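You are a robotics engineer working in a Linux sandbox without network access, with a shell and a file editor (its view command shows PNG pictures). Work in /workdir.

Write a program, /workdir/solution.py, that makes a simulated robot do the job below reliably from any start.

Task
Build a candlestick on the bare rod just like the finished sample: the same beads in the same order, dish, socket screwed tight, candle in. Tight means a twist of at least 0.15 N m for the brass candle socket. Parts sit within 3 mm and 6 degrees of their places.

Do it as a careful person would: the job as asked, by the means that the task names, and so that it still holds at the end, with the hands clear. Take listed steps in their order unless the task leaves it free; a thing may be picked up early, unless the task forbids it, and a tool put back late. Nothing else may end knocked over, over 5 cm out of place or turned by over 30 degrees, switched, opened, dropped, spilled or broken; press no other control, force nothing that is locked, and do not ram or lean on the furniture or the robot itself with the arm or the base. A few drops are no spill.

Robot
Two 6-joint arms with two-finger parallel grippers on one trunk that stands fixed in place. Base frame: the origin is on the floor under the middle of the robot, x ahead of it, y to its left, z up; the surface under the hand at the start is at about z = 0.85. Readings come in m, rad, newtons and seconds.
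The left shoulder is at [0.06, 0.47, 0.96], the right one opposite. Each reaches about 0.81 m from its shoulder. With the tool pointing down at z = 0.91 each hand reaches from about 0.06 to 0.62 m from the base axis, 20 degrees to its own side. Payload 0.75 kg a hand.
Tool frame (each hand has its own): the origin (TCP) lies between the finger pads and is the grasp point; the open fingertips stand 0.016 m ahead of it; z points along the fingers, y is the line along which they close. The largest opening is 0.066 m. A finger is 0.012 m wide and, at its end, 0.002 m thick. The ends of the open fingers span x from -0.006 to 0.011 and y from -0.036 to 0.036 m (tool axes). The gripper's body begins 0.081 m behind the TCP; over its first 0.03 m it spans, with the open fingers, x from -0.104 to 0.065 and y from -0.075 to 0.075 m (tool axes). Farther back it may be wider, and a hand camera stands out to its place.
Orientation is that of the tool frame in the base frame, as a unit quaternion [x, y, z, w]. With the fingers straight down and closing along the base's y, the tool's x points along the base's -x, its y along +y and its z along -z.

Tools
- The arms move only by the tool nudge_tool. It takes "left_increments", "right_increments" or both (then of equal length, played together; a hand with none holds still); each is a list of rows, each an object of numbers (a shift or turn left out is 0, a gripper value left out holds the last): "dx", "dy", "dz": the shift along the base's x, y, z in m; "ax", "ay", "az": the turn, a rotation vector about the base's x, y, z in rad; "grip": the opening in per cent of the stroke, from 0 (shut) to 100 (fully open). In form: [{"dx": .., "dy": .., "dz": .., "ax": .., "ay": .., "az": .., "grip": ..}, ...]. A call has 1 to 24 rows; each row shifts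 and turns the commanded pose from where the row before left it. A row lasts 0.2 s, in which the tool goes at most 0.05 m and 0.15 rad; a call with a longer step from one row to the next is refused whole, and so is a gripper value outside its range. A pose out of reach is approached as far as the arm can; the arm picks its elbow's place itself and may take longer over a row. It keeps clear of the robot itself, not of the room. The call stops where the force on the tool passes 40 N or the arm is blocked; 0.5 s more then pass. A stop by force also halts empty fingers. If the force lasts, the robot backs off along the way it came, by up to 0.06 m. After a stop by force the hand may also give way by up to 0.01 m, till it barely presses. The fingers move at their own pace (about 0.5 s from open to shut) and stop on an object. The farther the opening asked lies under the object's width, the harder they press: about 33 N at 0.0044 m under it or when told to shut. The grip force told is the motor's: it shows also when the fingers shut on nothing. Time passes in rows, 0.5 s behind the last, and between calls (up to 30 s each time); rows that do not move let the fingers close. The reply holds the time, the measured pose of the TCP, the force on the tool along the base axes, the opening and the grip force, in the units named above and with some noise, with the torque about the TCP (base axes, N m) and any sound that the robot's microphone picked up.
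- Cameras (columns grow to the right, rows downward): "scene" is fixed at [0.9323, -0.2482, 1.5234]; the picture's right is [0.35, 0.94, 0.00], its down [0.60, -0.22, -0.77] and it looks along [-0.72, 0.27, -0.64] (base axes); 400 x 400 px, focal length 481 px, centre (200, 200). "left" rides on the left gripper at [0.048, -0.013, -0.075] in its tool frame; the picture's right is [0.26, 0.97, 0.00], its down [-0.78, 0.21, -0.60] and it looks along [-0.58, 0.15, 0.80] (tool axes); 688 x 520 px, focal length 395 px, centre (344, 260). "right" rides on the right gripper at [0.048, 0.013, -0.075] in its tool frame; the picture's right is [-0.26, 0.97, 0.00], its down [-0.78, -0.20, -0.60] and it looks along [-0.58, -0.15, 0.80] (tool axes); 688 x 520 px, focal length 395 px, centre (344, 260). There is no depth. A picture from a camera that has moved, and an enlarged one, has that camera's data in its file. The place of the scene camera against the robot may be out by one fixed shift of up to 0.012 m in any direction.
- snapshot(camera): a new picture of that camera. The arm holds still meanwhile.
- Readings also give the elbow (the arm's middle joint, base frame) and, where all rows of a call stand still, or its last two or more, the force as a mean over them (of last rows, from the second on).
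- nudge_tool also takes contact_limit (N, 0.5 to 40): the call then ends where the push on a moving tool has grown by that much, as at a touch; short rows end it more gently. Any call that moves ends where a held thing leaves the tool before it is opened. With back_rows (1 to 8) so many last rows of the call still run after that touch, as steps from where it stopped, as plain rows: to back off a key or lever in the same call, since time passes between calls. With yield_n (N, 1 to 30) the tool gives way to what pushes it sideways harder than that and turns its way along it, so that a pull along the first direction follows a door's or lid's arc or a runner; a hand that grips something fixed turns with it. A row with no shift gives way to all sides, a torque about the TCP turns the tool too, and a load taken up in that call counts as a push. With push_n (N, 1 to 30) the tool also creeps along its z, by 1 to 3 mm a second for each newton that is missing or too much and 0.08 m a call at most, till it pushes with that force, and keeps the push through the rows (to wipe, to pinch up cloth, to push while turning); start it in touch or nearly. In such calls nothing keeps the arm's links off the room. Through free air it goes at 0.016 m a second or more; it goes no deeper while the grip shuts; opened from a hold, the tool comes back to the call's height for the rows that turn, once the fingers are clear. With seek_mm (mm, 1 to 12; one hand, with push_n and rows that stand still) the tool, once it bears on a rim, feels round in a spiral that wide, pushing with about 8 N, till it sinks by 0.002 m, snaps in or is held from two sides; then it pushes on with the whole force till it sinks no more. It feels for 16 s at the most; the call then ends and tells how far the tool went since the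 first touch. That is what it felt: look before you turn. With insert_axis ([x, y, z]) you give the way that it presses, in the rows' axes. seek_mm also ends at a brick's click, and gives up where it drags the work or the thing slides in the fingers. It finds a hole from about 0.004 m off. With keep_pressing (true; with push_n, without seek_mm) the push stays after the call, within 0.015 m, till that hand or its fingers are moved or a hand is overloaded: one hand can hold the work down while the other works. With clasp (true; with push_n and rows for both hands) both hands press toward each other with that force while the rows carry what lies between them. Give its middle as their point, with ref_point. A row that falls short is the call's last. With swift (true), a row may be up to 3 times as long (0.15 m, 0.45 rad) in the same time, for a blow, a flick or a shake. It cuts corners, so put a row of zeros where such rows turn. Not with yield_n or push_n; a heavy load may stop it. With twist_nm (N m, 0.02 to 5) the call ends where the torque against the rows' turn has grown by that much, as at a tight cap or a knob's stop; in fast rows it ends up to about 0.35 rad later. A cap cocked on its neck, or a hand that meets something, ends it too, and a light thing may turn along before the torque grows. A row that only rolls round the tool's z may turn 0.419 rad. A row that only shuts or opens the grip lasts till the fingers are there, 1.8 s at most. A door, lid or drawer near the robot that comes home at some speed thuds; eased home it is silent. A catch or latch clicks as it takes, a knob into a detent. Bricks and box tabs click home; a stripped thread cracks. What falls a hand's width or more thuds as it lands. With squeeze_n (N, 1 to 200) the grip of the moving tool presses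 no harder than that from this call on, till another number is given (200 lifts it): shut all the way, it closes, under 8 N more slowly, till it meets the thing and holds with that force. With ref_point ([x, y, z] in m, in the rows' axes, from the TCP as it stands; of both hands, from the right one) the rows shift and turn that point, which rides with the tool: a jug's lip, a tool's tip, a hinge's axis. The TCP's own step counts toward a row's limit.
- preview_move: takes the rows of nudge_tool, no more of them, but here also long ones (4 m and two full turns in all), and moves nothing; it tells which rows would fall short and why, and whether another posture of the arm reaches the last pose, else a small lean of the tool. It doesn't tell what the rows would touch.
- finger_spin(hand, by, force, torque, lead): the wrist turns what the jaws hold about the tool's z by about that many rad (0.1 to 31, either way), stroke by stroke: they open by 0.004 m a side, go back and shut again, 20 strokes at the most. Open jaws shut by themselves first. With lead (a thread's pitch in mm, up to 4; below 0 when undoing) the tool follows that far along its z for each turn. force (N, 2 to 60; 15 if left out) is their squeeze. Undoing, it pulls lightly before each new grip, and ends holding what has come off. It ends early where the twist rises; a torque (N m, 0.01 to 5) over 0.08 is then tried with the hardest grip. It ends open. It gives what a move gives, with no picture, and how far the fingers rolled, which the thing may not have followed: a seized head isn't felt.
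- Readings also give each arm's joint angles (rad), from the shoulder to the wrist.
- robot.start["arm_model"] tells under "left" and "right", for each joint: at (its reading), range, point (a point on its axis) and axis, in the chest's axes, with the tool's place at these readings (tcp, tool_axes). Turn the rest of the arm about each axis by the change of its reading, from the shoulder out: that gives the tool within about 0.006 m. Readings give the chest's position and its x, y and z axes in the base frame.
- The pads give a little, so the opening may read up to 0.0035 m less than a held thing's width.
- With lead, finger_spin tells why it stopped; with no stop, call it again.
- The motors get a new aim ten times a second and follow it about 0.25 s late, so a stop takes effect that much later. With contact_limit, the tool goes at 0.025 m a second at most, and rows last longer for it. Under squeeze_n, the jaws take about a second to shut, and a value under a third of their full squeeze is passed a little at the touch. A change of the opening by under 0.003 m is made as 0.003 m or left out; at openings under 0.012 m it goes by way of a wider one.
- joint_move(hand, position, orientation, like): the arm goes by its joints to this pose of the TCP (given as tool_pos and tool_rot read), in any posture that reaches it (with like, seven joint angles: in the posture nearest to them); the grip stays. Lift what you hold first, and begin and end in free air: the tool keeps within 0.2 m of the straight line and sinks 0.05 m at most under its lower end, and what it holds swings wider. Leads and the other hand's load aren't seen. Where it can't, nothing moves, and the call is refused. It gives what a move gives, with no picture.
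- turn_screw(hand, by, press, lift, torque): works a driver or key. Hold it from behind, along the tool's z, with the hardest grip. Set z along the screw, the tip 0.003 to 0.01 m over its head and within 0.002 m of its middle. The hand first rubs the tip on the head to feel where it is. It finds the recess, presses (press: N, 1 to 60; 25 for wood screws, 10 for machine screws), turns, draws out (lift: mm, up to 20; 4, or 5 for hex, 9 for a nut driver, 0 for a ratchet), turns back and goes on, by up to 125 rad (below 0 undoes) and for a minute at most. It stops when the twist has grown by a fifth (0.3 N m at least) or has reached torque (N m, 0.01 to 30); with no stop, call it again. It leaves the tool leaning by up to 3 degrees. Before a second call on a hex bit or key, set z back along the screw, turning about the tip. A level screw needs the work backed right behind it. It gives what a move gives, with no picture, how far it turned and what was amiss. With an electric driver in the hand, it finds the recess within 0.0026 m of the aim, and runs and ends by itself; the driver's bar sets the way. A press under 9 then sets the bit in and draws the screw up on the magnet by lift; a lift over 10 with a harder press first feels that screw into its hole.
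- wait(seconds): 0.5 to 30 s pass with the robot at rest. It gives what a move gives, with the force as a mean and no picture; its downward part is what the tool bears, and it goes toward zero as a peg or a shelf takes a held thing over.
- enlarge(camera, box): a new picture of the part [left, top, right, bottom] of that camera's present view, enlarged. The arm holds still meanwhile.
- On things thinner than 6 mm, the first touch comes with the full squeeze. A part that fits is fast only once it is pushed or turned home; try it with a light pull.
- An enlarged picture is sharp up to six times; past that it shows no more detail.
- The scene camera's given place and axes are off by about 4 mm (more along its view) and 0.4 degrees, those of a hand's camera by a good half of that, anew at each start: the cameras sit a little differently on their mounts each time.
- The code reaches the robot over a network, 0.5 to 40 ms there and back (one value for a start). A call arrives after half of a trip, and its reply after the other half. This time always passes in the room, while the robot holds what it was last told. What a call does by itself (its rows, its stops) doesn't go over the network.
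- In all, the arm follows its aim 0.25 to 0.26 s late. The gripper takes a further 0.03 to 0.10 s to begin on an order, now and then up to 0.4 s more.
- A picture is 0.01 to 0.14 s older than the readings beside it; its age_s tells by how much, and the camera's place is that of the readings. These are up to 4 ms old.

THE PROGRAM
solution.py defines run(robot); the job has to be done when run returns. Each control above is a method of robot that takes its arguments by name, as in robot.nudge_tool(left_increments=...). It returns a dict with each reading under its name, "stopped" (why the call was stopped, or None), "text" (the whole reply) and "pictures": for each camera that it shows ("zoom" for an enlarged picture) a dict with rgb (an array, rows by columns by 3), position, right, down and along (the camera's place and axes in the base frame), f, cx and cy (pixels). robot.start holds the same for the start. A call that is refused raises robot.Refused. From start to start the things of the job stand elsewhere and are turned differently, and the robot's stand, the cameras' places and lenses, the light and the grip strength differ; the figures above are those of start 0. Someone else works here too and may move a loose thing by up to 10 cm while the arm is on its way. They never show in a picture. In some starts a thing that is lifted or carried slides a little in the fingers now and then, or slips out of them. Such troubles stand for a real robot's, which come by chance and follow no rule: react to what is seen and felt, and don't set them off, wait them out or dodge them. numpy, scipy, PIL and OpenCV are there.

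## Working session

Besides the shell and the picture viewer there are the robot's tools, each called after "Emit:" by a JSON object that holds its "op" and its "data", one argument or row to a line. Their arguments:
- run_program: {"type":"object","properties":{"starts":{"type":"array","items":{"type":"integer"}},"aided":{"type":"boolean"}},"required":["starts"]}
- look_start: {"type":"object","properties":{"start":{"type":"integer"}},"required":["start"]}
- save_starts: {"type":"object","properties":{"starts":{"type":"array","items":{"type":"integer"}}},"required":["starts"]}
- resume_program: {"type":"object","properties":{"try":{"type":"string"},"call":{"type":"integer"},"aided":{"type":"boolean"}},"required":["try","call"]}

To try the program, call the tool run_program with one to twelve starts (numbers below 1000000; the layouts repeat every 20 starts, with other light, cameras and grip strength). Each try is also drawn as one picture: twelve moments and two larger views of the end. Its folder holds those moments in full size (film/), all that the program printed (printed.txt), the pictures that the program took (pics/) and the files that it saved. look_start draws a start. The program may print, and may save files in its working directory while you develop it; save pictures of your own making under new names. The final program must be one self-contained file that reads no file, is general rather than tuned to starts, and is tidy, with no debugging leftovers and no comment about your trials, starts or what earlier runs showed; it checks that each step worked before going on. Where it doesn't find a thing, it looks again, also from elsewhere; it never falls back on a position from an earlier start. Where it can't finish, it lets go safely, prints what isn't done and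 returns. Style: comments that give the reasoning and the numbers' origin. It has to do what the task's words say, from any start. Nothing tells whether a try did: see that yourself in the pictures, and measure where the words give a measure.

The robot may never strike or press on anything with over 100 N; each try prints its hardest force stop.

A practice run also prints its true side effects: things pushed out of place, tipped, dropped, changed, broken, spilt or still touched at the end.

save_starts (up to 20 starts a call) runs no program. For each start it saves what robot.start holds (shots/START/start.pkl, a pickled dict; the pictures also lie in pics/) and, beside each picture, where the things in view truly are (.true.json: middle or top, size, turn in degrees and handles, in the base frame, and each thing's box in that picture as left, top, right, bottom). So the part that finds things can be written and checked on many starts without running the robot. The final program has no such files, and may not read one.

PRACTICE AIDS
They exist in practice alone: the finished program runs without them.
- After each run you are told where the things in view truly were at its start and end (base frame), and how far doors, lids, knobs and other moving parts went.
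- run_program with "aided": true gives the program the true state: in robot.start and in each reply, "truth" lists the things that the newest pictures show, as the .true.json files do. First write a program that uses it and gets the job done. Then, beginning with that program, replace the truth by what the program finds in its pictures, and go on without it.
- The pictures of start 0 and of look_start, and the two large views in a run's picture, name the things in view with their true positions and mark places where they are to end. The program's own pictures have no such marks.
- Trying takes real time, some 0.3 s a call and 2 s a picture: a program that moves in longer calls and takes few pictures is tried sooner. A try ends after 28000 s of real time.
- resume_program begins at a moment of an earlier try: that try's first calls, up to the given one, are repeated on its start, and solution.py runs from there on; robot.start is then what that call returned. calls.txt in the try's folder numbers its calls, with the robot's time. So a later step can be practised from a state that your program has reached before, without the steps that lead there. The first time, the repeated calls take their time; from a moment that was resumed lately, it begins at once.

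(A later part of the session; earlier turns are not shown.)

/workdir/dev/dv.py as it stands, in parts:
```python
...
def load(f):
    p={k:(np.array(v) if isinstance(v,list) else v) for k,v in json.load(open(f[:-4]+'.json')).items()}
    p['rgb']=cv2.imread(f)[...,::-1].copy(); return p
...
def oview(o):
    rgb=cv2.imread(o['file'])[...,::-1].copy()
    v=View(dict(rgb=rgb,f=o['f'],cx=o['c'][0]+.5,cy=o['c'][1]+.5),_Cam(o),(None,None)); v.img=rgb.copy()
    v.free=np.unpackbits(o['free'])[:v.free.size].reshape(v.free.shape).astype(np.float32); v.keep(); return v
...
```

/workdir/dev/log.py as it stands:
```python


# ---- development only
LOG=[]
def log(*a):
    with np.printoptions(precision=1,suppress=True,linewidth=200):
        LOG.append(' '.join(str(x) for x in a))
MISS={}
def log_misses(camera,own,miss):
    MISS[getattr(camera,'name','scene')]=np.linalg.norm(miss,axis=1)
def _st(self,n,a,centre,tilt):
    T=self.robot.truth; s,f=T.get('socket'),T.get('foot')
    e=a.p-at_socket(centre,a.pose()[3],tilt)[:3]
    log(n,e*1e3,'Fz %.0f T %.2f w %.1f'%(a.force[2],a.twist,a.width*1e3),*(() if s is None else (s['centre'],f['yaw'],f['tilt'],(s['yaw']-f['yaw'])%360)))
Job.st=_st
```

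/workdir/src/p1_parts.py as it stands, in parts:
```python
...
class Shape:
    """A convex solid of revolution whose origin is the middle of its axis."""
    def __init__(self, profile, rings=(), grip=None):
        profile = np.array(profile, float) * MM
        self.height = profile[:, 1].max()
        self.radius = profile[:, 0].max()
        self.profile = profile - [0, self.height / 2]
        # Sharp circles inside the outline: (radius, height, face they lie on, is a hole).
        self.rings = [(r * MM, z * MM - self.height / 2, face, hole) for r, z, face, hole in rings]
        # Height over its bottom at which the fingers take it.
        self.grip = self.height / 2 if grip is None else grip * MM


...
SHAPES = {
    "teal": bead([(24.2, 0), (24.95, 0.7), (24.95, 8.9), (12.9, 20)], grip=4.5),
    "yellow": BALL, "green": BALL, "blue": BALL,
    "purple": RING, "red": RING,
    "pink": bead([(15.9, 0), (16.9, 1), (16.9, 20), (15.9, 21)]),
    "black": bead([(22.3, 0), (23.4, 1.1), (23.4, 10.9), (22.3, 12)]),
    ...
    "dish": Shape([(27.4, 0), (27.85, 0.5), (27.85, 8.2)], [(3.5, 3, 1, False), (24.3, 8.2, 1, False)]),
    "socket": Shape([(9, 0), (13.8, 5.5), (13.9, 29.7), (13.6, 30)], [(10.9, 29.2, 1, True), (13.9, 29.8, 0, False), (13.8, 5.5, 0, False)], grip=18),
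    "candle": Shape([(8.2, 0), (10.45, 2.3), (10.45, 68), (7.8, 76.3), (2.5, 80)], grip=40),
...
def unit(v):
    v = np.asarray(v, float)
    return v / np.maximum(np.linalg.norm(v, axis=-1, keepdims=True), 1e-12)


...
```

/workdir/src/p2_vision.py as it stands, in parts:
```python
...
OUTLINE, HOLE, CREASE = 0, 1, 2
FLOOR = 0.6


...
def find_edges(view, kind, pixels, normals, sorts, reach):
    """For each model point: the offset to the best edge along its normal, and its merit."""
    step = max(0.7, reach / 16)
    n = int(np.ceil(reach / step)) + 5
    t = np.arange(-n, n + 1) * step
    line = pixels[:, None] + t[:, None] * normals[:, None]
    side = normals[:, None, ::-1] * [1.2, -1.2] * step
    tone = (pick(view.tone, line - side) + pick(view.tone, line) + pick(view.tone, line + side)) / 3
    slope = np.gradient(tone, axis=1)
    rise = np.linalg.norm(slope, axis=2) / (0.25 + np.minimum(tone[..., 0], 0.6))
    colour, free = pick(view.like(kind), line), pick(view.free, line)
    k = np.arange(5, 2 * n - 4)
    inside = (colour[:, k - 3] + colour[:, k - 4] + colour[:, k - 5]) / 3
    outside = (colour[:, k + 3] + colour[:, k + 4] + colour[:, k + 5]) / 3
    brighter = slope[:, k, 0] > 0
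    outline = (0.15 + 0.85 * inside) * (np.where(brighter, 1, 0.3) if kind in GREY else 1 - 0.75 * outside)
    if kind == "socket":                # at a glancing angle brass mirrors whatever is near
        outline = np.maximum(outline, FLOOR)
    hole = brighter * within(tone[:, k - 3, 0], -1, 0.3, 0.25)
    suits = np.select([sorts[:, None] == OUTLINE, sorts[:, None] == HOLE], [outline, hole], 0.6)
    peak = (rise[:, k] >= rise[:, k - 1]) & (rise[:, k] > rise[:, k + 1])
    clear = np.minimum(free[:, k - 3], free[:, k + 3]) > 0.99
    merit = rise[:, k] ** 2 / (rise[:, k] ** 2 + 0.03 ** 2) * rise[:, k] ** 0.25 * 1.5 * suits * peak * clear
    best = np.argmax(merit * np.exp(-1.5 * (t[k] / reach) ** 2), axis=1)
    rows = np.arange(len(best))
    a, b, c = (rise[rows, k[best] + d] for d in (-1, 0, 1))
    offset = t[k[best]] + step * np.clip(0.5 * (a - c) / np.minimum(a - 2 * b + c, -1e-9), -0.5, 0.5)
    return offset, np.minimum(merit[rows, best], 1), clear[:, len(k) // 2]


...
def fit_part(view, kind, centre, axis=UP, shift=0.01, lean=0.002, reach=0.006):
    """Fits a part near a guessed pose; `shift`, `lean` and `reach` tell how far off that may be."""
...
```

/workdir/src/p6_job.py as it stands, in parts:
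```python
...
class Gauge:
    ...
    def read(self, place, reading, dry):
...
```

View /workdir/dev/m.png

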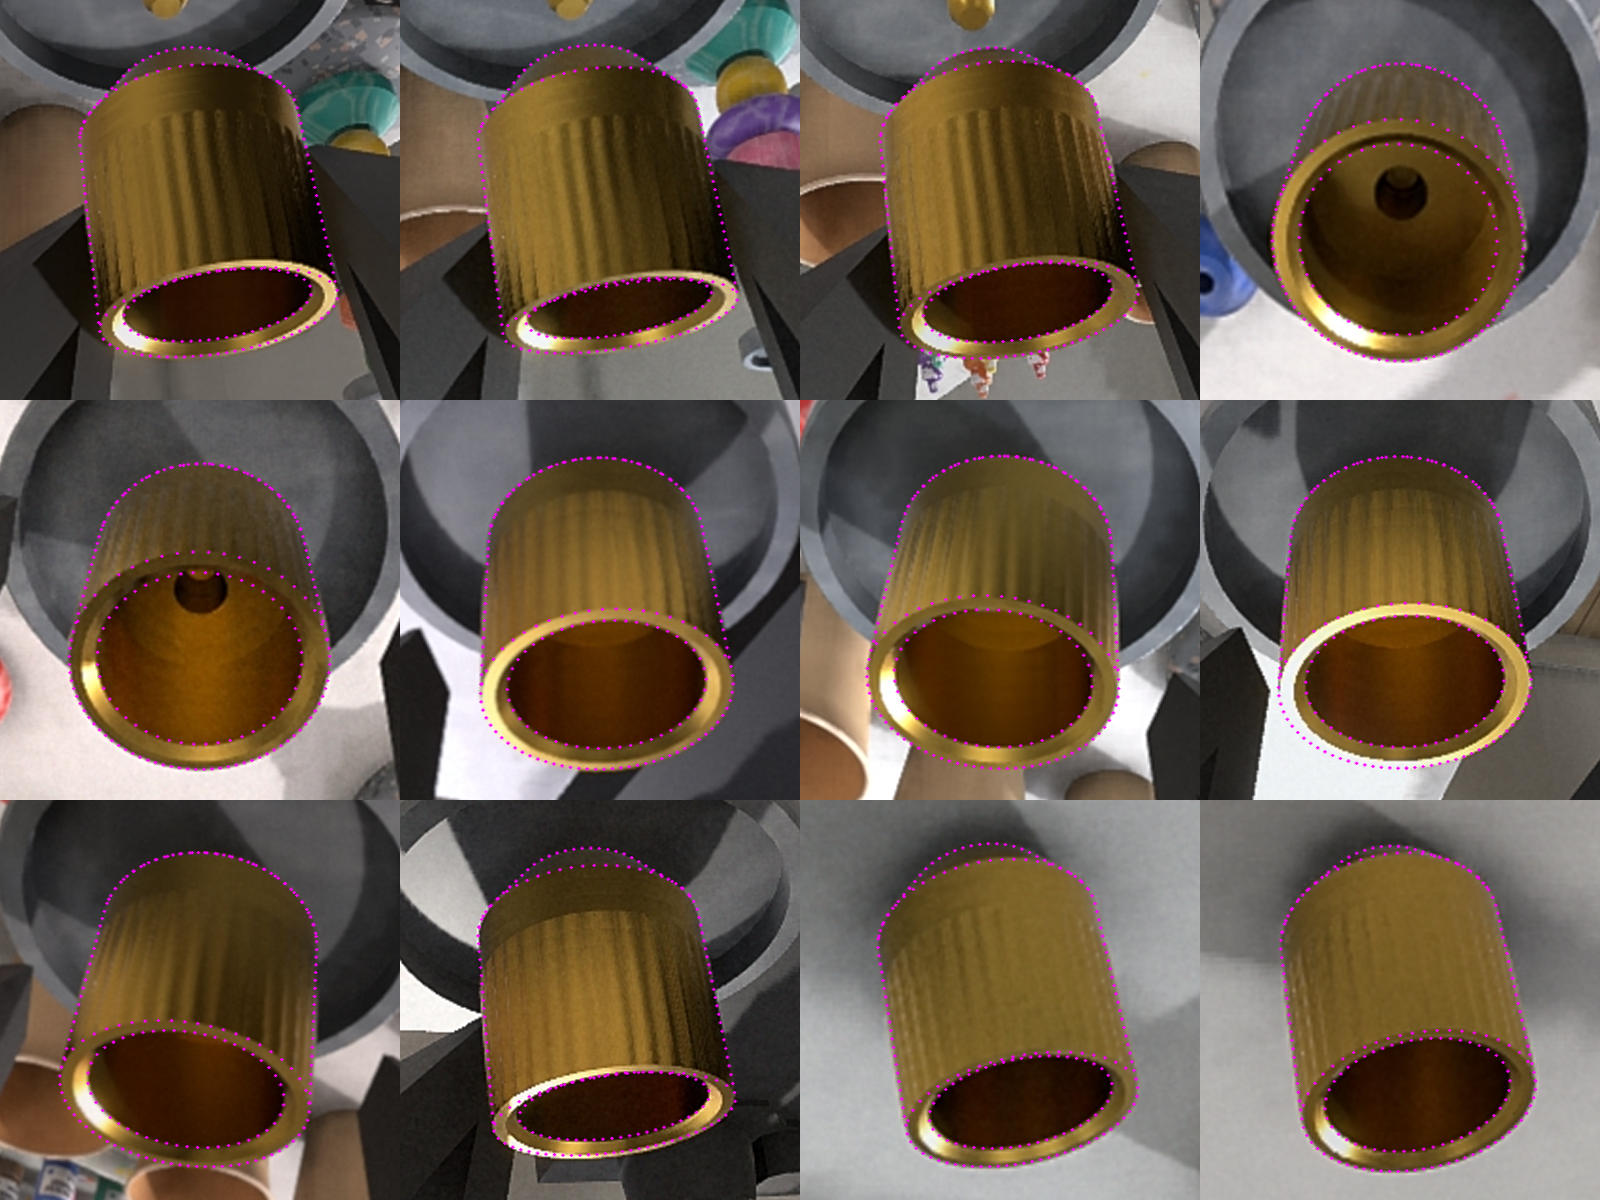

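```bash
cd /workdir; cat > dev/f6.py <<'E'
exec(open('/workdir/dev/dv.py').read())
O=pickle.load(open('/workdir/dev/fits_022.pkl','rb'))
S=[o for o in O if o['kind']=='socket' and o['cam']!='scene' and o['fit'][2]>0.55 and o['fit'][3]>0.6]
A=[o for o in S if 'see_load' in o['who'] and o['shift']==0.006]; B=[o for o in S if 'see_socket' in o['who']][::5]; C=[o for o in S if 'observe' in o['who'] and np.linalg.norm(o['guess']-o['t'])<0.17]
V=[(o,oview(o)) for o in A+B+C]
def mk(P):
    r0,rs,zs,R,hr,hz,H=P
    SHAPES['socket']=Shape([(r0,0),(rs,zs),(R,H)],[(hr,hz,1,True),(R,H,0,False),(rs,zs,0,False)],grip=18)
np.set_printoptions(precision=2)
for FLOOR,P in ((0.9,[8.4,13.4,6.2,13.6,10.8,28.8,30]),(0.9,[8.5,13.55,6.2,13.75,10.9,28.8,30]),(0.9,[8.6,13.7,6.2,13.9,11,28.8,30]),(0.7,[8.5,13.55,6.2,13.75,10.9,28.8,30]),(1.0,[8.5,13.55,6.2,13.75,10.9,28.8,30])):
    mk(P); r={'A':[],'B':[],'C':[]}
    for i,(o,v) in enumerate(V):
        k='A' if i<len(A) else 'B' if i<len(A+B) else 'C'
        f=fit_part(v,'socket',o['guess'],o['axis'],0.006,0.1 if k=='A' else 0.006,0.005)
        r[k].append(((f.centre[2]-o['truth'][2])*1e3,f.support,(f.centre-o['guess'])@unit(o['guess']-v.t)*1e3))
    print(FLOOR,P,*[(k,np.median(x,0),np.std(x,0)) for k,x in r.items()],sep='\n   ')
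E
python3 dev/f6.py
```

```text
0.9
   [8.4, 13.4, 6.2, 13.6, 10.8, 28.8, 30]
   ('A', array([ 0.4 ,  0.92, -0.78]), array([1.28, 0.07, 1.02]))
   ('B', array([-0.21,  0.95, -0.53]), array([1.65, 0.13, 2.7 ]))
   ('C', array([-0.23,  0.98, -1.26]), array([0.47, 0.02, 1.67]))
0.9
   [8.5, 13.55, 6.2, 13.75, 10.9, 28.8, 30]
   ('A', array([ 0.3 ,  0.91, -0.47]), array([1.26, 0.06, 0.97]))
   ('B', array([-0.63,  0.95,  0.17]), array([1.16, 0.12, 2.4 ]))
   ('C', array([-0.72,  0.98, -0.21]), array([0.46, 0.01, 1.56]))
0.9
   [8.6, 13.7, 6.2, 13.9, 11, 28.8, 30]
   ('A', array([-0.06,  0.87,  0.06]), array([1.23, 0.05, 0.9 ]))
   ('B', array([-1.17,  0.96,  0.96]), array([0.86, 0.12, 2.12]))
   ('C', array([-1.39,  0.98,  1.15]), array([0.51, 0.03, 1.37]))
0.7
   [8.5, 13.55, 6.2, 13.75, 10.9, 28.8, 30]
   ('A', array([ 0.32,  0.92, -0.59]), array([0.45, 0.02, 1.5 ]))
   ('B', array([-0.62,  0.96,  0.05]), array([0.45, 0.13, 2.28]))
   ('C', array([-0.76,  0.96, -0.15]), array([0.44, 0.02, 1.45]))
1.0
   [8.5, 13.55, 6.2, 13.75, 10.9, 28.8, 30]
   ('A', array([ 0.14,  0.92, -0.49]), array([1.25, 0.04, 0.94]))
   ('B', array([-0.64,  0.95,  0.42]), array([1.67, 0.13, 2.88]))
   ('C', array([-0.71,  0.98, -0.23]), array([0.47, 0.01, 1.58]))
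```

```bash
cd /workdir; python3 - <<'E'
p='src/p2_vision.py'; s=open(p).read()
s=s.replace('\nFLOOR = 0.6','').replace('np.maximum(outline, FLOOR)','np.maximum(outline, 0.7)')
open(p,'w').write(s)
p='src/p1_parts.py'; s=open(p).read()
a=s.index('    "socket": Shape('); b=s.index('\n',a)
s=s[:a]+'''    "socket": Shape([(8.5, 0), (13.55, 6.2), (13.75, 30)],
                    [(10.9, 28.8, 1, True), (13.75, 30, 0, False), (13.55, 6.2, 0, False)], grip=18),'''+s[b:]
s=s.replace("# Sharp circles inside the outline: (radius, height, face they lie on, is a hole).","# Sharp circles inside the outline: radius, height, face (1 top, -1 bottom, 0 side), is a hole.")
open(p,'w').write(s)
E
cat > dev/jumps.py <<'E'
import sys,glob,pickle,numpy as np,os,re
np.set_printoptions(precision=0,suppress=True,linewidth=200)
for d in sorted(glob.glob('/workdir/runs/'+sys.argv[1]+'*')):
    D=pickle.load(open(d+'/log.pkl','rb')); last={t['name']:(0,np.array(t['centre'])) for t in D['start'].get('truth',[]) if 'centre' in t}
    ev=[]
    tool={'left':np.zeros(3),'right':np.zeros(3)}; w={'left':1,'right':1}
    for r in D['log']:
        was=dict(w)
        for h in tool:
            if h+'_tool_pos' in r: tool[h]=np.array(r[h+'_tool_pos']); w[h]=r[h+'_grasp_force']
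        for t in r.get('truth') or []:
            if 'centre' not in t or 'cup' in t['name']: continue
            c=np.array(t['centre']); n0,c0=last.get(t['name'],(0,c))
            held=any(np.linalg.norm(c-tool[h])<0.06 and max(w[h],was[h])>3 for h in tool)
            if np.linalg.norm(c-c0)>0.004 and not held and c0[2]<0.95 and (c[2]<0.87 or any(x in t['name'] for x in('foot','sample','candle'))) and not(c0[2]>0.875 and 'bead' in t['name']):
                ev.append((r['n'],'%s moved %s (last seen %d) tilt %s'%(t['name'],(c-c0)*1e3,n0,t.get('tilt'))))
            last[t['name']]=(r['n'],c)
    for l in open(d+'/log.txt'):
        if l.startswith('SETBACK'): ev.append((int(l.split()[-1]),l.strip()[:70]))
    print(os.path.basename(d))
    for n,e in sorted(ev):
        if n<int(sys.argv[2]): print('  ',n,e)
E
python3 dev/jumps.py 022 400
```

```text
022_start1
022_start11
   40 candlestick foot moved [-30.   5.   0.] (last seen 39) tilt 0
022_start14
   1 steel plate moved [ 0.  1. -4.] (last seen 1) tilt 0
   1 steel plate moved [ 0. -1.  4.] (last seen 0) tilt 0
   31 steel plate moved [ 0. -1.  4.] (last seen 1) tilt 0
   64 steel plate moved [ 0.  1. -4.] (last seen 64) tilt 0
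   65 steel plate moved [ 0.  1. -4.] (last seen 65) tilt 0
   65 steel plate moved [ 0. -1.  4.] (last seen 64) tilt 0
   66 steel plate moved [ 0.  1. -4.] (last seen 66) tilt 0
   66 steel plate moved [ 0. -1.  4.] (last seen 65) tilt 0
   67 steel plate moved [ 0.  1. -4.] (last seen 67) tilt 0
   67 steel plate moved [ 0. -1.  4.] (last seen 66) tilt 0
   68 steel plate moved [ 0.  1. -4.] (last seen 68) tilt 0
   68 steel plate moved [ 0. -1.  4.] (last seen 67) tilt 0
   69 steel plate moved [ 0.  1. -4.] (last seen 69) tilt 0
   69 steel plate moved [ 0. -1.  4.] (last seen 68) tilt 0
   70 steel plate moved [ 0.  1. -4.] (last seen 70) tilt 0
   70 steel plate moved [ 0. -1.  4.] (last seen 69) tilt 0
   71 steel plate moved [ 0.  1. -4.] (last seen 71) tilt 0
   71 steel plate moved [ 0. -1.  4.] (last seen 70) tilt 0
   72 steel plate moved [ 0.  1. -4.] (last seen 72) tilt 0
   72 steel plate moved [ 0. -1.  4.] (last seen 71) tilt 0
   73 steel plate moved [ 0.  1. -4.] (last seen 73) tilt 0
   73 steel plate moved [ 0. -1.  4.] (last seen 72) tilt 0
   74 steel plate moved [ 0.  1. -4.] (last seen 74) tilt 0
   74 steel plate moved [ 0. -1.  4.] (last seen 73) tilt 0
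   75 steel plate moved [ 0.  1. -4.] (last seen 75) tilt 0
   75 steel plate moved [ 0. -1.  4.] (last seen 74) tilt 0
   175 pink drum bead moved [38. 93.  0.] (last seen 174) tilt 0
   179 SETBACK pink the fingers missed it 179
   354 steel plate moved [ 0.  1. -4.] (last seen 354) tilt 0
   354 steel plate moved [ 0. -1.  4.] (last seen 75) tilt 0
   355 steel plate moved [ 0.  1. -4.] (last seen 355) tilt 0
   355 steel plate moved [ 0. -1.  4.] (last seen 354) tilt 0
   356 steel plate moved [ 0.  1. -4.] (last seen 356) tilt 0
   356 steel plate moved [ 0. -1.  4.] (last seen 355) tilt 0
   357 steel plate moved [ 0.  1. -4.] (last seen 357) tilt 0
   357 steel plate moved [ 0. -1.  4.] (last seen 356) tilt 0
   358 steel plate moved [ 0.  1. -4.] (last seen 358) tilt 0
   358 steel plate moved [ 0. -1.  4.] (last seen 357) tilt 0
   359 steel plate moved [ 0. -1.  4.] (last seen 358) tilt 0
   399 SETBACK socket it isn't where it was 399
022_start19
   183 SETBACK pink it isn't where it was 183
   374 steel plate moved [ 0.  1. -4.] (last seen 374) tilt 0
   375 steel plate moved [ 0.  1. -4.] (last seen 375) tilt 0
   375 steel plate moved [ 0. -1.  4.] (last seen 374) tilt 0
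   376 steel plate moved [ 0.  1. -4.] (last seen 376) tilt 0
   376 steel plate moved [ 0. -1.  4.] (last seen 375) tilt 0
   377 steel plate moved [ 0.  1. -4.] (last seen 377) tilt 0
   377 steel plate moved [ 0. -1.  4.] (last seen 376) tilt 0
   378 steel plate moved [ 0.  1. -4.] (last seen 378) tilt 0
   378 steel plate moved [ 0. -1.  4.] (last seen 377) tilt 0
   379 steel plate moved [ 0.  1. -4.] (last seen 379) tilt 0
   379 steel plate moved [ 0. -1.  4.] (last seen 378) tilt 0
   380 steel plate moved [ 0.  1. -4.] (last seen 380) tilt 0
   380 steel plate moved [ 0. -1.  4.] (last seen 379) tilt 0
   381 steel plate moved [ 0.  1. -4.] (last seen 381) tilt 0
   381 steel plate moved [ 0. -1.  4.] (last seen 380) tilt 0
   382 steel plate moved [ 0.  1. -4.] (last seen 382) tilt 0
   382 steel plate moved [ 0. -1.  4.] (last seen 381) tilt 0
   383 steel plate moved [ 0.  1. -4.] (last seen 383) tilt 0
   383 steel plate moved [ 0. -1.  4.] (last seen 382) tilt 0
   384 steel plate moved [ 0.  1. -4.] (last seen 384) tilt 0
   384 steel plate moved [ 0. -1.  4.] (last seen 383) tilt 0
022_start2
   70 SETBACK teal things have been moved 70
   115 SETBACK yellow it isn't where it was 115
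   326 SETBACK dish it isn't where it was 326
022_start3
   68 SETBACK teal things have been moved 68
   76 SETBACK teal things have been moved 76
   192 SETBACK pink it isn't where it was 192
   270 orange spindle bead moved [ 21. -85.   0.] (last seen 269) tilt 0
   274 SETBACK orange the fingers missed it 274
   393 steel plate moved [ 0.  1. -4.] (last seen 393) tilt 0
   394 steel plate moved [ 0.  1. -4.] (last seen 394) tilt 0
   394 steel plate moved [ 0. -1.  4.] (last seen 393) tilt 0
   395 steel plate moved [ 0.  1. -4.] (last seen 395) tilt 0
   395 steel plate moved [ 0. -1.  4.] (last seen 394) tilt 0
   396 steel plate moved [ 0.  1. -4.] (last seen 396) tilt 0
   396 steel plate moved [ 0. -1.  4.] (last seen 395) tilt 0
   397 steel plate moved [ 0.  1. -4.] (last seen 397) tilt 0
   397 steel plate moved [ 0. -1.  4.] (last seen 396) tilt 0
   398 steel plate moved [ 0.  1. -4.] (last seen 398) tilt 0
   398 steel plate moved [ 0. -1.  4.] (last seen 397) tilt 0
   399 steel plate moved [ 0.  1. -4.] (last seen 399) tilt 0
   399 steel plate moved [ 0. -1.  4.] (last seen 398) tilt 0
022_start6
   103 yellow ball bead moved [ 12. -28.   0.] (last seen 102) tilt 0
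   105 SETBACK yellow it isn't where it was 105
   286 steel plate moved [ 0.  1. -4.] (last seen 286) tilt 0
   287 steel plate moved [ 0.  1. -4.] (last seen 287) tilt 0
   287 steel plate moved [ 0. -1.  4.] (last seen 286) tilt 0
   288 steel plate moved [ 0.  1. -4.] (last seen 288) tilt 0
   288 steel plate moved [ 0. -1.  4.] (last seen 287) tilt 0
   289 steel plate moved [ 0.  1. -4.] (last seen 289) tilt 0
   289 steel plate moved [ 0. -1.  4.] (last seen 288) tilt 0
   290 steel plate moved [ 0.  1. -4.] (last seen 290) tilt 0
   290 steel plate moved [ 0. -1.  4.] (last seen 289) tilt 0
   291 steel plate moved [ 0.  1. -4.] (last seen 291) tilt 0
   291 steel plate moved [ 0. -1.  4.] (last seen 290) tilt 0
   292 steel plate moved [ 0.  1. -4.] (last seen 292) tilt 0
   292 steel plate moved [ 0. -1.  4.] (last seen 291) tilt 0
   293 steel plate moved [ 0.  1. -4.] (last seen 293) tilt 0
   293 steel plate moved [ 0. -1.  4.] (last seen 292) tilt 0
   294 steel plate moved [ 0. -1.  4.] (last seen 293) tilt 0
   295 steel plate moved [ 0.  1. -4.] (last seen 295) tilt 0
   296 steel plate moved [ 0.  1. -4.] (last seen 296) tilt 0
   296 steel plate moved [ 0. -1.  4.] (last seen 295) tilt 0
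   297 steel plate moved [ 0. -1.  4.] (last seen 296) tilt 0
022_start7
   99 SETBACK yellow it isn't where it was 99
   184 SETBACK pink stopped in row 6 (left hand): the held thing left the too
   374 steel plate moved [ 0.  1. -4.] (last seen 374) tilt 0
   375 steel plate moved [ 0.  1. -4.] (last seen 375) tilt 0
   375 steel plate moved [ 0. -1.  4.] (last seen 374) tilt 0
   376 steel plate moved [ 0.  1. -4.] (last seen 376) tilt 0
   376 steel plate moved [ 0. -1.  4.] (last seen 375) tilt 0
   377 steel plate moved [ 0.  1. -4.] (last seen 377) tilt 0
   377 steel plate moved [ 0. -1.  4.] (last seen 376) tilt 0
   378 steel plate moved [ 0.  1. -4.] (last seen 378) tilt 0
   378 steel plate moved [ 0. -1.  4.] (last seen 377) tilt 0
   379 steel plate moved [ 0.  1. -4.] (last seen 379) tilt 0
   379 steel plate moved [ 0. -1.  4.] (last seen 378) tilt 0
   380 steel plate moved [ 0.  1. -4.] (last seen 380) tilt 0
   380 steel plate moved [ 0. -1.  4.] (last seen 379) tilt 0
   381 steel plate moved [ 0.  1. -4.] (last seen 381) tilt 0
   381 steel plate moved [ 0. -1.  4.] (last seen 380) tilt 0
   382 steel plate moved [ 0.  1. -4.] (last seen 382) tilt 0
   382 steel plate moved [ 0. -1.  4.] (last seen 381) tilt 0
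   383 steel plate moved [ 0.  1. -4.] (last seen 383) tilt 0
   383 steel plate moved [ 0. -1.  4.] (last seen 382) tilt 0
   384 steel plate moved [ 0.  1. -4.] (last seen 384) tilt 0
   384 steel plate moved [ 0. -1.  4.] (last seen 383) tilt 0
   385 steel plate moved [ 0.  1. -4.] (last seen 385) tilt 0
   385 steel plate moved [ 0. -1.  4.] (last seen 384) tilt 0
```

```bash
cd /workdir; sed -i "s/'cup' in t\['name'\]: continue/'cup' in t['name'] or 'plate' in t['name']: continue/" dev/jumps.py; for s in 19 2 3 7; do echo == $s; grep -B5 -A4 -E "SETBACK [a-z]+ (it isn't where|things have)" runs/022_start$s/log.txt | grep -v seated | cut -c1-150; done
```

```text
== 19
   depth 77 lag 2.8 [1.2 1.2 2.7]
   depth 95 lag -1.5 [0.5 1.5 2.3]
DONE purple 178 227.5
pick pink left yaw -0.10 tilt 0.60 [292.2 205.3 860.5] [ 0.4  6.1 -0. ] 1 miss 0.55
SETBACK pink it isn't where it was 183
pick pink left yaw -0.09 tilt 0.60 [292.2 211.3 860.5] [-0.1 -0.  -0. ] 1 miss 0.57
   width 33.0 of 33.8 [ 1.   1.  -0.3]
   load sup 0.92 [-0.1 -0.3  0. ] lean 0.011
   part sup 0.92 seen 1.00 top sup 0.99 seen 0.89 [ 0.8 -0.5 -0.2] [0.8 0.9 1.1] d [-1.2  0.8 28.9]
== 2
  stands seen 0.79 sup 0.78 [-0.5  0.6  0. ]
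  check teal seen 0.35 sup 1.00 inside 0.35 [-0.2  0.   0.2]
  check yellow seen 0.79 sup 0.29 inside 0.33 [-0.   0.   0.1]
  find yellow [293.5 151.3 863. ] merit 1.00
  check dish seen 0.81 sup 0.15 inside 0.39 [-0.  0.  0.]
SETBACK teal things have been moved 70
  stands seen 0.79 sup 0.77 [-0.5  0.6  0. ]
  check teal seen 0.36 sup 1.00 inside 0.35 [-0.2  0.   0.2]
  check dish seen 0.81 sup 0.07 inside 0.40 [-0.  0.  0.]
pick teal right yaw 1.95 tilt 0.60 [ 354.8 -196.6  860. ] [-0.3  0.3 -0. ] 5 miss 0.87
--
DONE teal 110 138.6
  stands seen 0.79 sup 0.77 [-0.6  0.6  0. ]
  check dish seen 0.81 sup 0.11 inside 0.40 [-0.  0.  0.]
pick yellow right yaw 1.05 tilt 0.60 [295.  140.6 863. ] [-1.2 10.2 -0. ] 2 miss 0.91
SETBACK yellow it isn't where it was 115
  stands seen 0.79 sup 0.77 [-0.5  0.5  0. ]
  check dish seen 0.81 sup 0.13 inside 0.40 [-0.  0.  0.]
pick yellow right yaw 1.21 tilt 0.60 [293.9 151.  863. ] [-0.  0. -0.] 2 miss 0.86
  stands seen 0.79 sup 0.77 [-0.4  0.5  0. ]
--
   depth 38 lag -2.5 [1.4 2.1 4.9]
DONE green 320 393.7
  stands seen 0.79 sup 0.77 [-0.6  0.9  0.1]
pick dish left yaw -0.11 tilt 0.60 [447.3 138.1 854.1] [1.9 4.9 0. ] 2 miss 0.78
SETBACK dish it isn't where it was 326
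  stands seen 0.58 sup 0.69 [-0.8  0.8  0.1]
  find foot [417.4 259.  862. ] merit 0.73
pick dish left yaw -0.10 tilt 0.60 [449.3 143.2 854.1] [0.1 0.2 0. ] 2 miss 0.81
  stands seen 0.65 sup 0.70 [-0.8  1.   0.1]
== 3
  find foot [448.2 -79.2 862. ] merit 0.97
order ['teal', 'yellow', 'purple', 'pink', 'black', 'orange', 'green']
pick teal right yaw 1.32 tilt 0.60 [ 367.7 -272.1  860. ] [-0.8 -0.  -0. ] 8 miss 1.27
  check pink seen 1.00 sup 0.32 inside 0.34 [-0.  0.  0.]
  find pink [384.2 193.8 860.5] merit 0.98
SETBACK teal things have been moved 68
pick teal right yaw 1.32 tilt 0.60 [ 367.6 -272.1  860. ] [ 0.   0.3 -0. ] 7 miss 1.05
  check pink seen 1.00 sup 0.28 inside 0.34 [-0.  0.  0.]
  find pink [384.1 193.8 860.5] merit 0.98
SETBACK teal things have been moved 76
pick teal right yaw 1.32 tilt 0.60 [ 367.6 -272.2  860. ] [-0.3 -0.1 -0. ] 7 miss 0.95
   width 49.2 of 49.9 [-1.2  0.3 -1.6]
   load sup 0.98 [-0.1 -1.4  0.6] lean 0.005
   part sup 0.98 seen 1.00 top sup 1.00 seen 0.67 [ 1.6 -1.  -0.2] [0.7 0.9 1.2] d [ 0.4  0.5 40.6]
--
   depth 102 lag -0.0 [1.5 1.2 2.3]
DONE purple 187 235.1
  check black seen 0.12 sup 1.00 inside 0.16 [-0.1  0.1  0.1]
pick pink left yaw -1.29 tilt 0.80 [384.2 202.7 860.5] [-0.4 -8.2 -0. ] 4 miss 0.54
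SETBACK pink it isn't where it was 192
pick pink left yaw -1.31 tilt 0.80 [383.8 193.9 860.5] [ 0.2 -0.2  0. ] 4 miss 0.51
   width 33.4 of 33.8 [ 1.4 -0.8  0.4]
   load sup 0.94 [-0.4 -0.4  0.2] lean 0.005
   part sup 0.94 seen 1.00 top sup 1.00 seen 0.53 [-0.6 -0.4 -0.3] [0.8 1.1 0.9] d [-0.  -1.9 31.1]
== 7
  stands seen 0.77 sup 0.96 [-3.1 -0.6  0.1]
  find foot [407.9 -47.7 862. ] merit 0.98
  check orange seen 0.00 sup 0.00 inside 0.00 [ 0. -0. -0.]
  check socket seen 1.00 sup 0.84 inside 0.39 [-0.2 -0.1  0.2]
pick yellow left yaw -0.75 tilt 0.60 [398.4  42.4 863. ] [2.9 5.8 0. ] 3 miss 0.49
SETBACK yellow it isn't where it was 99
  check socket seen 1.00 sup 0.85 inside 0.40 [-0.2 -0.2  0.2]
  check dish seen 0.27 sup 0.93 inside 0.39 [ 0.1  0.  -0.1]
pick yellow left yaw -0.44 tilt 0.60 [400.9  48.6 863. ] [ 0.4 -0.2 -0. ] 3 miss 0.51
  check socket seen 1.00 sup 0.83 inside 0.42 [-0.2 -0.1  0.2]
--
  find foot [332.4 -88.5 862. ] merit 0.68
pick candle right yaw 0.70 tilt 0.60 [ 454.7 -429.5  890. ] [ 0.  -0.1  0. ] 1 miss 1.71
  stands seen 0.79 sup 0.99 [-1.1  2.5  0.1]
  stands seen 0.79 sup 0.99 [ 3.9  1.5 -0.2]
  find foot [337.  -87.2 862. ] merit 0.99
SETBACK candle things have been moved 733
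  stands seen 0.79 sup 0.99 [-1.2  2.5  0.1]
pick candle right yaw 0.70 tilt 0.60 [ 454.6 -429.6  890. ] [-0.  -0.3  0. ] 1 miss 1.77
  stands seen 0.79 sup 0.99 [-1.2  2.5  0.1]
   width 19.8 of 20.9 [ 0.9 -0.  -0.8]
```

```bash
cd /workdir; for s in 2 7; do echo == $s; sed -n '/^screw/,/pick candle/p' runs/022_start$s/log.txt | grep -v "socket sup" | cut -c1-130 | sed 's/twist\/Fz\/tilt//' | awk 'NR<10 || NR>26' | head -42; done
```

```text
== 2
screw left tilt 0.30 1.4 -1.4
   3 4 3 2 3 7 7 4 8 5 | 2 4 3 3 2 -3 -4 -5 -5 -4 | 0 0 0 0 0 0 0 0 0 0
  end [-1.6  0.4  2.3] Fz -4 T 0.05 w 48.1 [0.354, 0.037, 1.039] -87.0 0 222.0
   10 6 1 2 -2 -1 0 2 1 5 | 18 18 18 17 15 16 14 14 14 13 | 0 0 0 1 1 0 0 0 0 0
  end [-3.1 -2.5 -3.9] Fz 13 T 0.12 w 26.6 [0.353, 0.038, 1.038] -87.0 0 63.0
   4 -2 4 3 3 -2 1 4 -1 5 | 16 16 16 16 17 14 16 14 14 13 | 0 1 0 1 1 0 0 1 0 0
  end [-3.9 -2.8 -2.9] Fz 13 T 0.13 w 26.6 [0.353, 0.04, 1.038] -88.0 0 262.0
   -3 2 2 -1 6 0 5 2 -3 4 | 16 18 17 16 16 14 14 15 19 13 | 0 0 0 1 1 0 0 0 0 0
  end [-0.8 -0.1 -3.5] Fz 13 T 0.12 w 26.8 [0.353, 0.041, 1.037] -88.0 0 98.0
  end [-2.9 -1.7 -4.3] Fz 14 T 0.07 w 26.6 [0.347, 0.053, 1.033] -95.0 0 100.0
   1 -0 -5 1 -1 2 -1 -0 4 3 | 17 17 18 17 18 15 15 16 15 14 | 0 1 1 1 1 0 1 0 0 0
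  end [-3.9 -2.  -3.6] Fz 14 T 0.12 w 26.6 [0.345, 0.054, 1.033] -97.0 0 302.0
  bears 0.116 [-10.2  -3.   -2.4] Fz 18 T 0.18 w 26.8 [0.334, 0.053, 1.033] -110.0 0 263.0
  bears 0.132 [-12.1  -2.   -2.6] Fz 16 T 0.19 w 26.8 [0.332, 0.054, 1.033] -113.0 0 255.0
  bears 0.162 [-12.5  -1.2  -3. ] Fz 16 T 0.21 w 26.8 [0.332, 0.055, 1.033] -114.0 0 245.0
  bears 0.157 [-9.7  3.  -3.7] Fz 16 T 0.20 w 26.8 [0.335, 0.06, 1.033] -122.0 0 244.0
  bears 0.218 [-9.5  1.9 -7.3] Fz 14 T 0.27 w 26.8 [0.335, 0.06, 1.033] -122.0 0 244.0
  bears 0.129 [ -8.9  -0.3 -10.7] Fz 12 T 0.20 w 25.6 [0.336, 0.061, 1.033] -122.0 0 242.0
   2 9 12 13 16 16 22 13 | 18 16 18 16 16 16 14 12 | 1 1 0 0 0 0 0 0
  end [ -8.9  -0.3 -10.7] Fz 12 T 0.20 w 25.6 [0.336, 0.061, 1.033] -122.0 0 242.0
  stands seen 0.79 sup 0.76 [-0.5  0.7  0. ]
  stands seen 0.79 sup 0.43 [ 1.1 -0.3 -0.1]
  find foot [338.6  73.1 862. ] merit 0.97
pick candle left yaw -1.16 tilt 0.60 [ 319.2 -126.2  890.1] [0.4 0.5 0.3] 2 miss 0.78
== 7
screw right tilt 0.60 1.3 -1.3
   9 5 6 1 7 5 5 8 4 | 3 2 2 2 -3 -2 -3 -3 -4 | 0 0 0 0 0 0 0 0 0
  end [ 0.3 -0.9  0.9] Fz -4 T 0.04 w 47.9 [0.406, -0.044, 1.039] -94.0 0 298.0
   4 0 1 8 2 -5 4 10 7 | 19 19 17 18 16 16 14 14 15 | 1 2 2 2 2 2 2 1 1
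  end [  0.8  -5.2 -14.9] Fz 15 T 0.16 w 23.8 [0.401, -0.046, 1.039] -104.0 1 156.0
   6 3 2 2 -3 3 2 4 4 | 18 16 17 17 9 16 15 15 17 | 2 2 2 2 3 2 2 1 2
  end [ -5.4  -4.  -13.9] Fz 17 T 0.16 w 23.8 [0.392, -0.05, 1.039] -125.0 2 31.0
   -7 2 -1 -2 -2 0 0 3 7 | 15 14 14 13 12 14 14 14 13 | 2 2 1 1 0 0 0 0 1
  end [ 3.  -2.1 -8.3] Fz 13 T 0.20 w 23.1 [0.384, -0.051, 1.038] -124.0 1 248.0
  end [ 2.9 -6.5 -9.9] Fz 16 T 0.15 w 24.1 [0.347, -0.077, 1.035] -147.0 2 67.0
   1 1 3 3 1 4 4 2 3 | 16 17 17 17 16 18 18 17 18 | 3 3 3 3 3 3 3 2 3
  end [-0.8 -8.  -8.6] Fz 18 T 0.16 w 24.1 [0.346, -0.083, 1.036] -159.0 3 291.0
   2 3 2 4 2 2 -4 -1 -1 | 17 17 16 17 17 17 18 18 17 | 2 2 3 3 2 3 4 4 4
  end [-1.  -3.3 -7.6] Fz 17 T 0.12 w 23.1 [0.338, -0.083, 1.036] -156.0 4 140.0
  bears 0.139 [-3.3 -6.9 -6.2] Fz 20 T 0.27 w 24.1 [0.339, -0.091, 1.035] -175.0 4 9.0
   -0 5 1 -1 4 7 8 7 14 | 18 17 16 18 17 19 19 20 20 | 3 3 4 4 4 4 4 3 4
  end [-3.3 -6.9 -6.2] Fz 20 T 0.27 w 24.1 [0.339, -0.091, 1.035] -175.0 4 9.0
  bears 0.293 [ -8.    1.1 -10.4] Fz 18 T 0.40 w 23.8 [0.336, -0.088, 1.033] 92.0 0 1.0
  bears 0.219 [ -8.   -0.3 -10.4] Fz 18 T 0.35 w 23.8 [0.336, -0.088, 1.033] 92.0 0 349.0
   8 8 2 2 -2 9 6 29 22 | 18 17 17 17 9 18 18 18 18 | 3 3 3 3 4 3 1 0 0
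  end [ -8.   -0.3 -10.4] Fz 18 T 0.35 w 23.8 [0.336, -0.088, 1.033] 92.0 0 349.0
  stands seen 0.79 sup 0.99 [-1.1  2.5  0.1]
  stands seen 0.79 sup 0.62 [-0.8  0.3  0. ]
  find foot [332.4 -88.5 862. ] merit 0.68
pick candle right yaw 0.70 tilt 0.60 [ 454.7 -429.5  890. ] [ 0.  -0.1  0. ] 1 miss 1.71
```

```bash
cd /workdir; python3 -c "import matplotlib" ; cat > dev/t1.py <<'E'
import sys,glob,pickle,numpy as np,os,re,cv2
def series(d):
    D=pickle.load(open(d+'/log.pkl','rb')); T={}; out=[]; last=None; rel=0
    for r in D['log']:
        for t in r.get('truth') or []:
            if 'socket' in t['name']: T['s']=t
            if 'candlestick foot' in t['name']: T['f']=t
        if 's' not in T or 'left_tool_pos' not in r: continue
        s,f=T['s'],T['f']
        if np.hypot(s['centre'][0]-f['centre'][0],s['centre'][1]-f['centre'][1])<0.012 and 1.02<s['centre'][2]<1.0405:
            a=s['yaw']-f['yaw']
            if last is not None: rel-=((a-last+200)%360-200)
            last=a
            h=min(('left','right'),key=lambda h:np.linalg.norm(np.array(r[h+'_tool_pos'])-s['centre']))
            rows=r['args'].get(h+'_increments',[])
            turning=r[h+'_grasp_force']>8 and sum(x.get('az',0) for x in rows)<-0.05
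            out.append((r['n'],rel,r[h+'_wrist_torque'][2],turning,f['yaw'],f['tilt'],s['centre'][2],r[h+'_ft_force'][2],r[h+'_grasp_force']))
    return np.array(out)
if __name__=='__main__':
    ds=sorted(sum([glob.glob('/workdir/runs/'+a+'*') for a in sys.argv[1:]],[])); ims=[]
    for d in ds:
        S=series(d)
        if len(S)<20: continue
        im=np.full((260,800,3),255,np.uint8); P=lambda x,y:(int((x-1700)*1.2),int(230-y*500))
        for y in (0,.1,.15,.2,.3,.4): cv2.line(im,P(1700,y),P(2400,y),(200,200,200) if y!=.15 else (0,200,0)); cv2.putText(im,str(y),P(1700,y),0,.35,(0,0,0))
        for x in range(1800,2400,90): cv2.line(im,P(x,0),P(x,.45),(200,200,200)); cv2.putText(im,str(x),P(x,-.04),0,.35,(0,0,0))
        for r in S[S[:,3]>0]: cv2.circle(im,P(r[1],r[2]),3,(0,0,255) if r[5]>1 else (255,0,0),-1)
        cv2.putText(im,os.path.basename(d)+' end %d grip %.0f'%(S[-1,1],S[:,8].max()),(40,15),0,.5,(0,0,0)); ims.append(im)
    if len(ims)%2: ims.append(ims[0]*0)
    cv2.imwrite('/workdir/dev/m.png',np.vstack([np.hstack(ims[i:i+2]) for i in range(0,len(ims),2)]))
E
python3 dev/t1.py 019 020 021 022; ls runs | tr '\n' ' '
```

```text
002_start0 003_start0 004_start0 005_start0 006_start0 007_start5 008_start10 008_start17 008_start3 008_start5 009_start5 010_start20 010_start21 010_start27 010_start28 010_start29 010_start34 010_start35 010_start36 010_start38 010_start39 011_start0 012_start0 013_start13 014_start13 015_start13 016_start13 017_start13 018_start13 019_start13 020_start5 021_start17 021_start19 021_start6 021_start8 022_start1 022_start11 022_start14 022_start19 022_start2 022_start3 022_start6 022_start7 Traceback (most recent call last):
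  File "<string>", line 1, in <module>
    import matplotlib
ModuleNotFoundError: No module named 'matplotlib'
```

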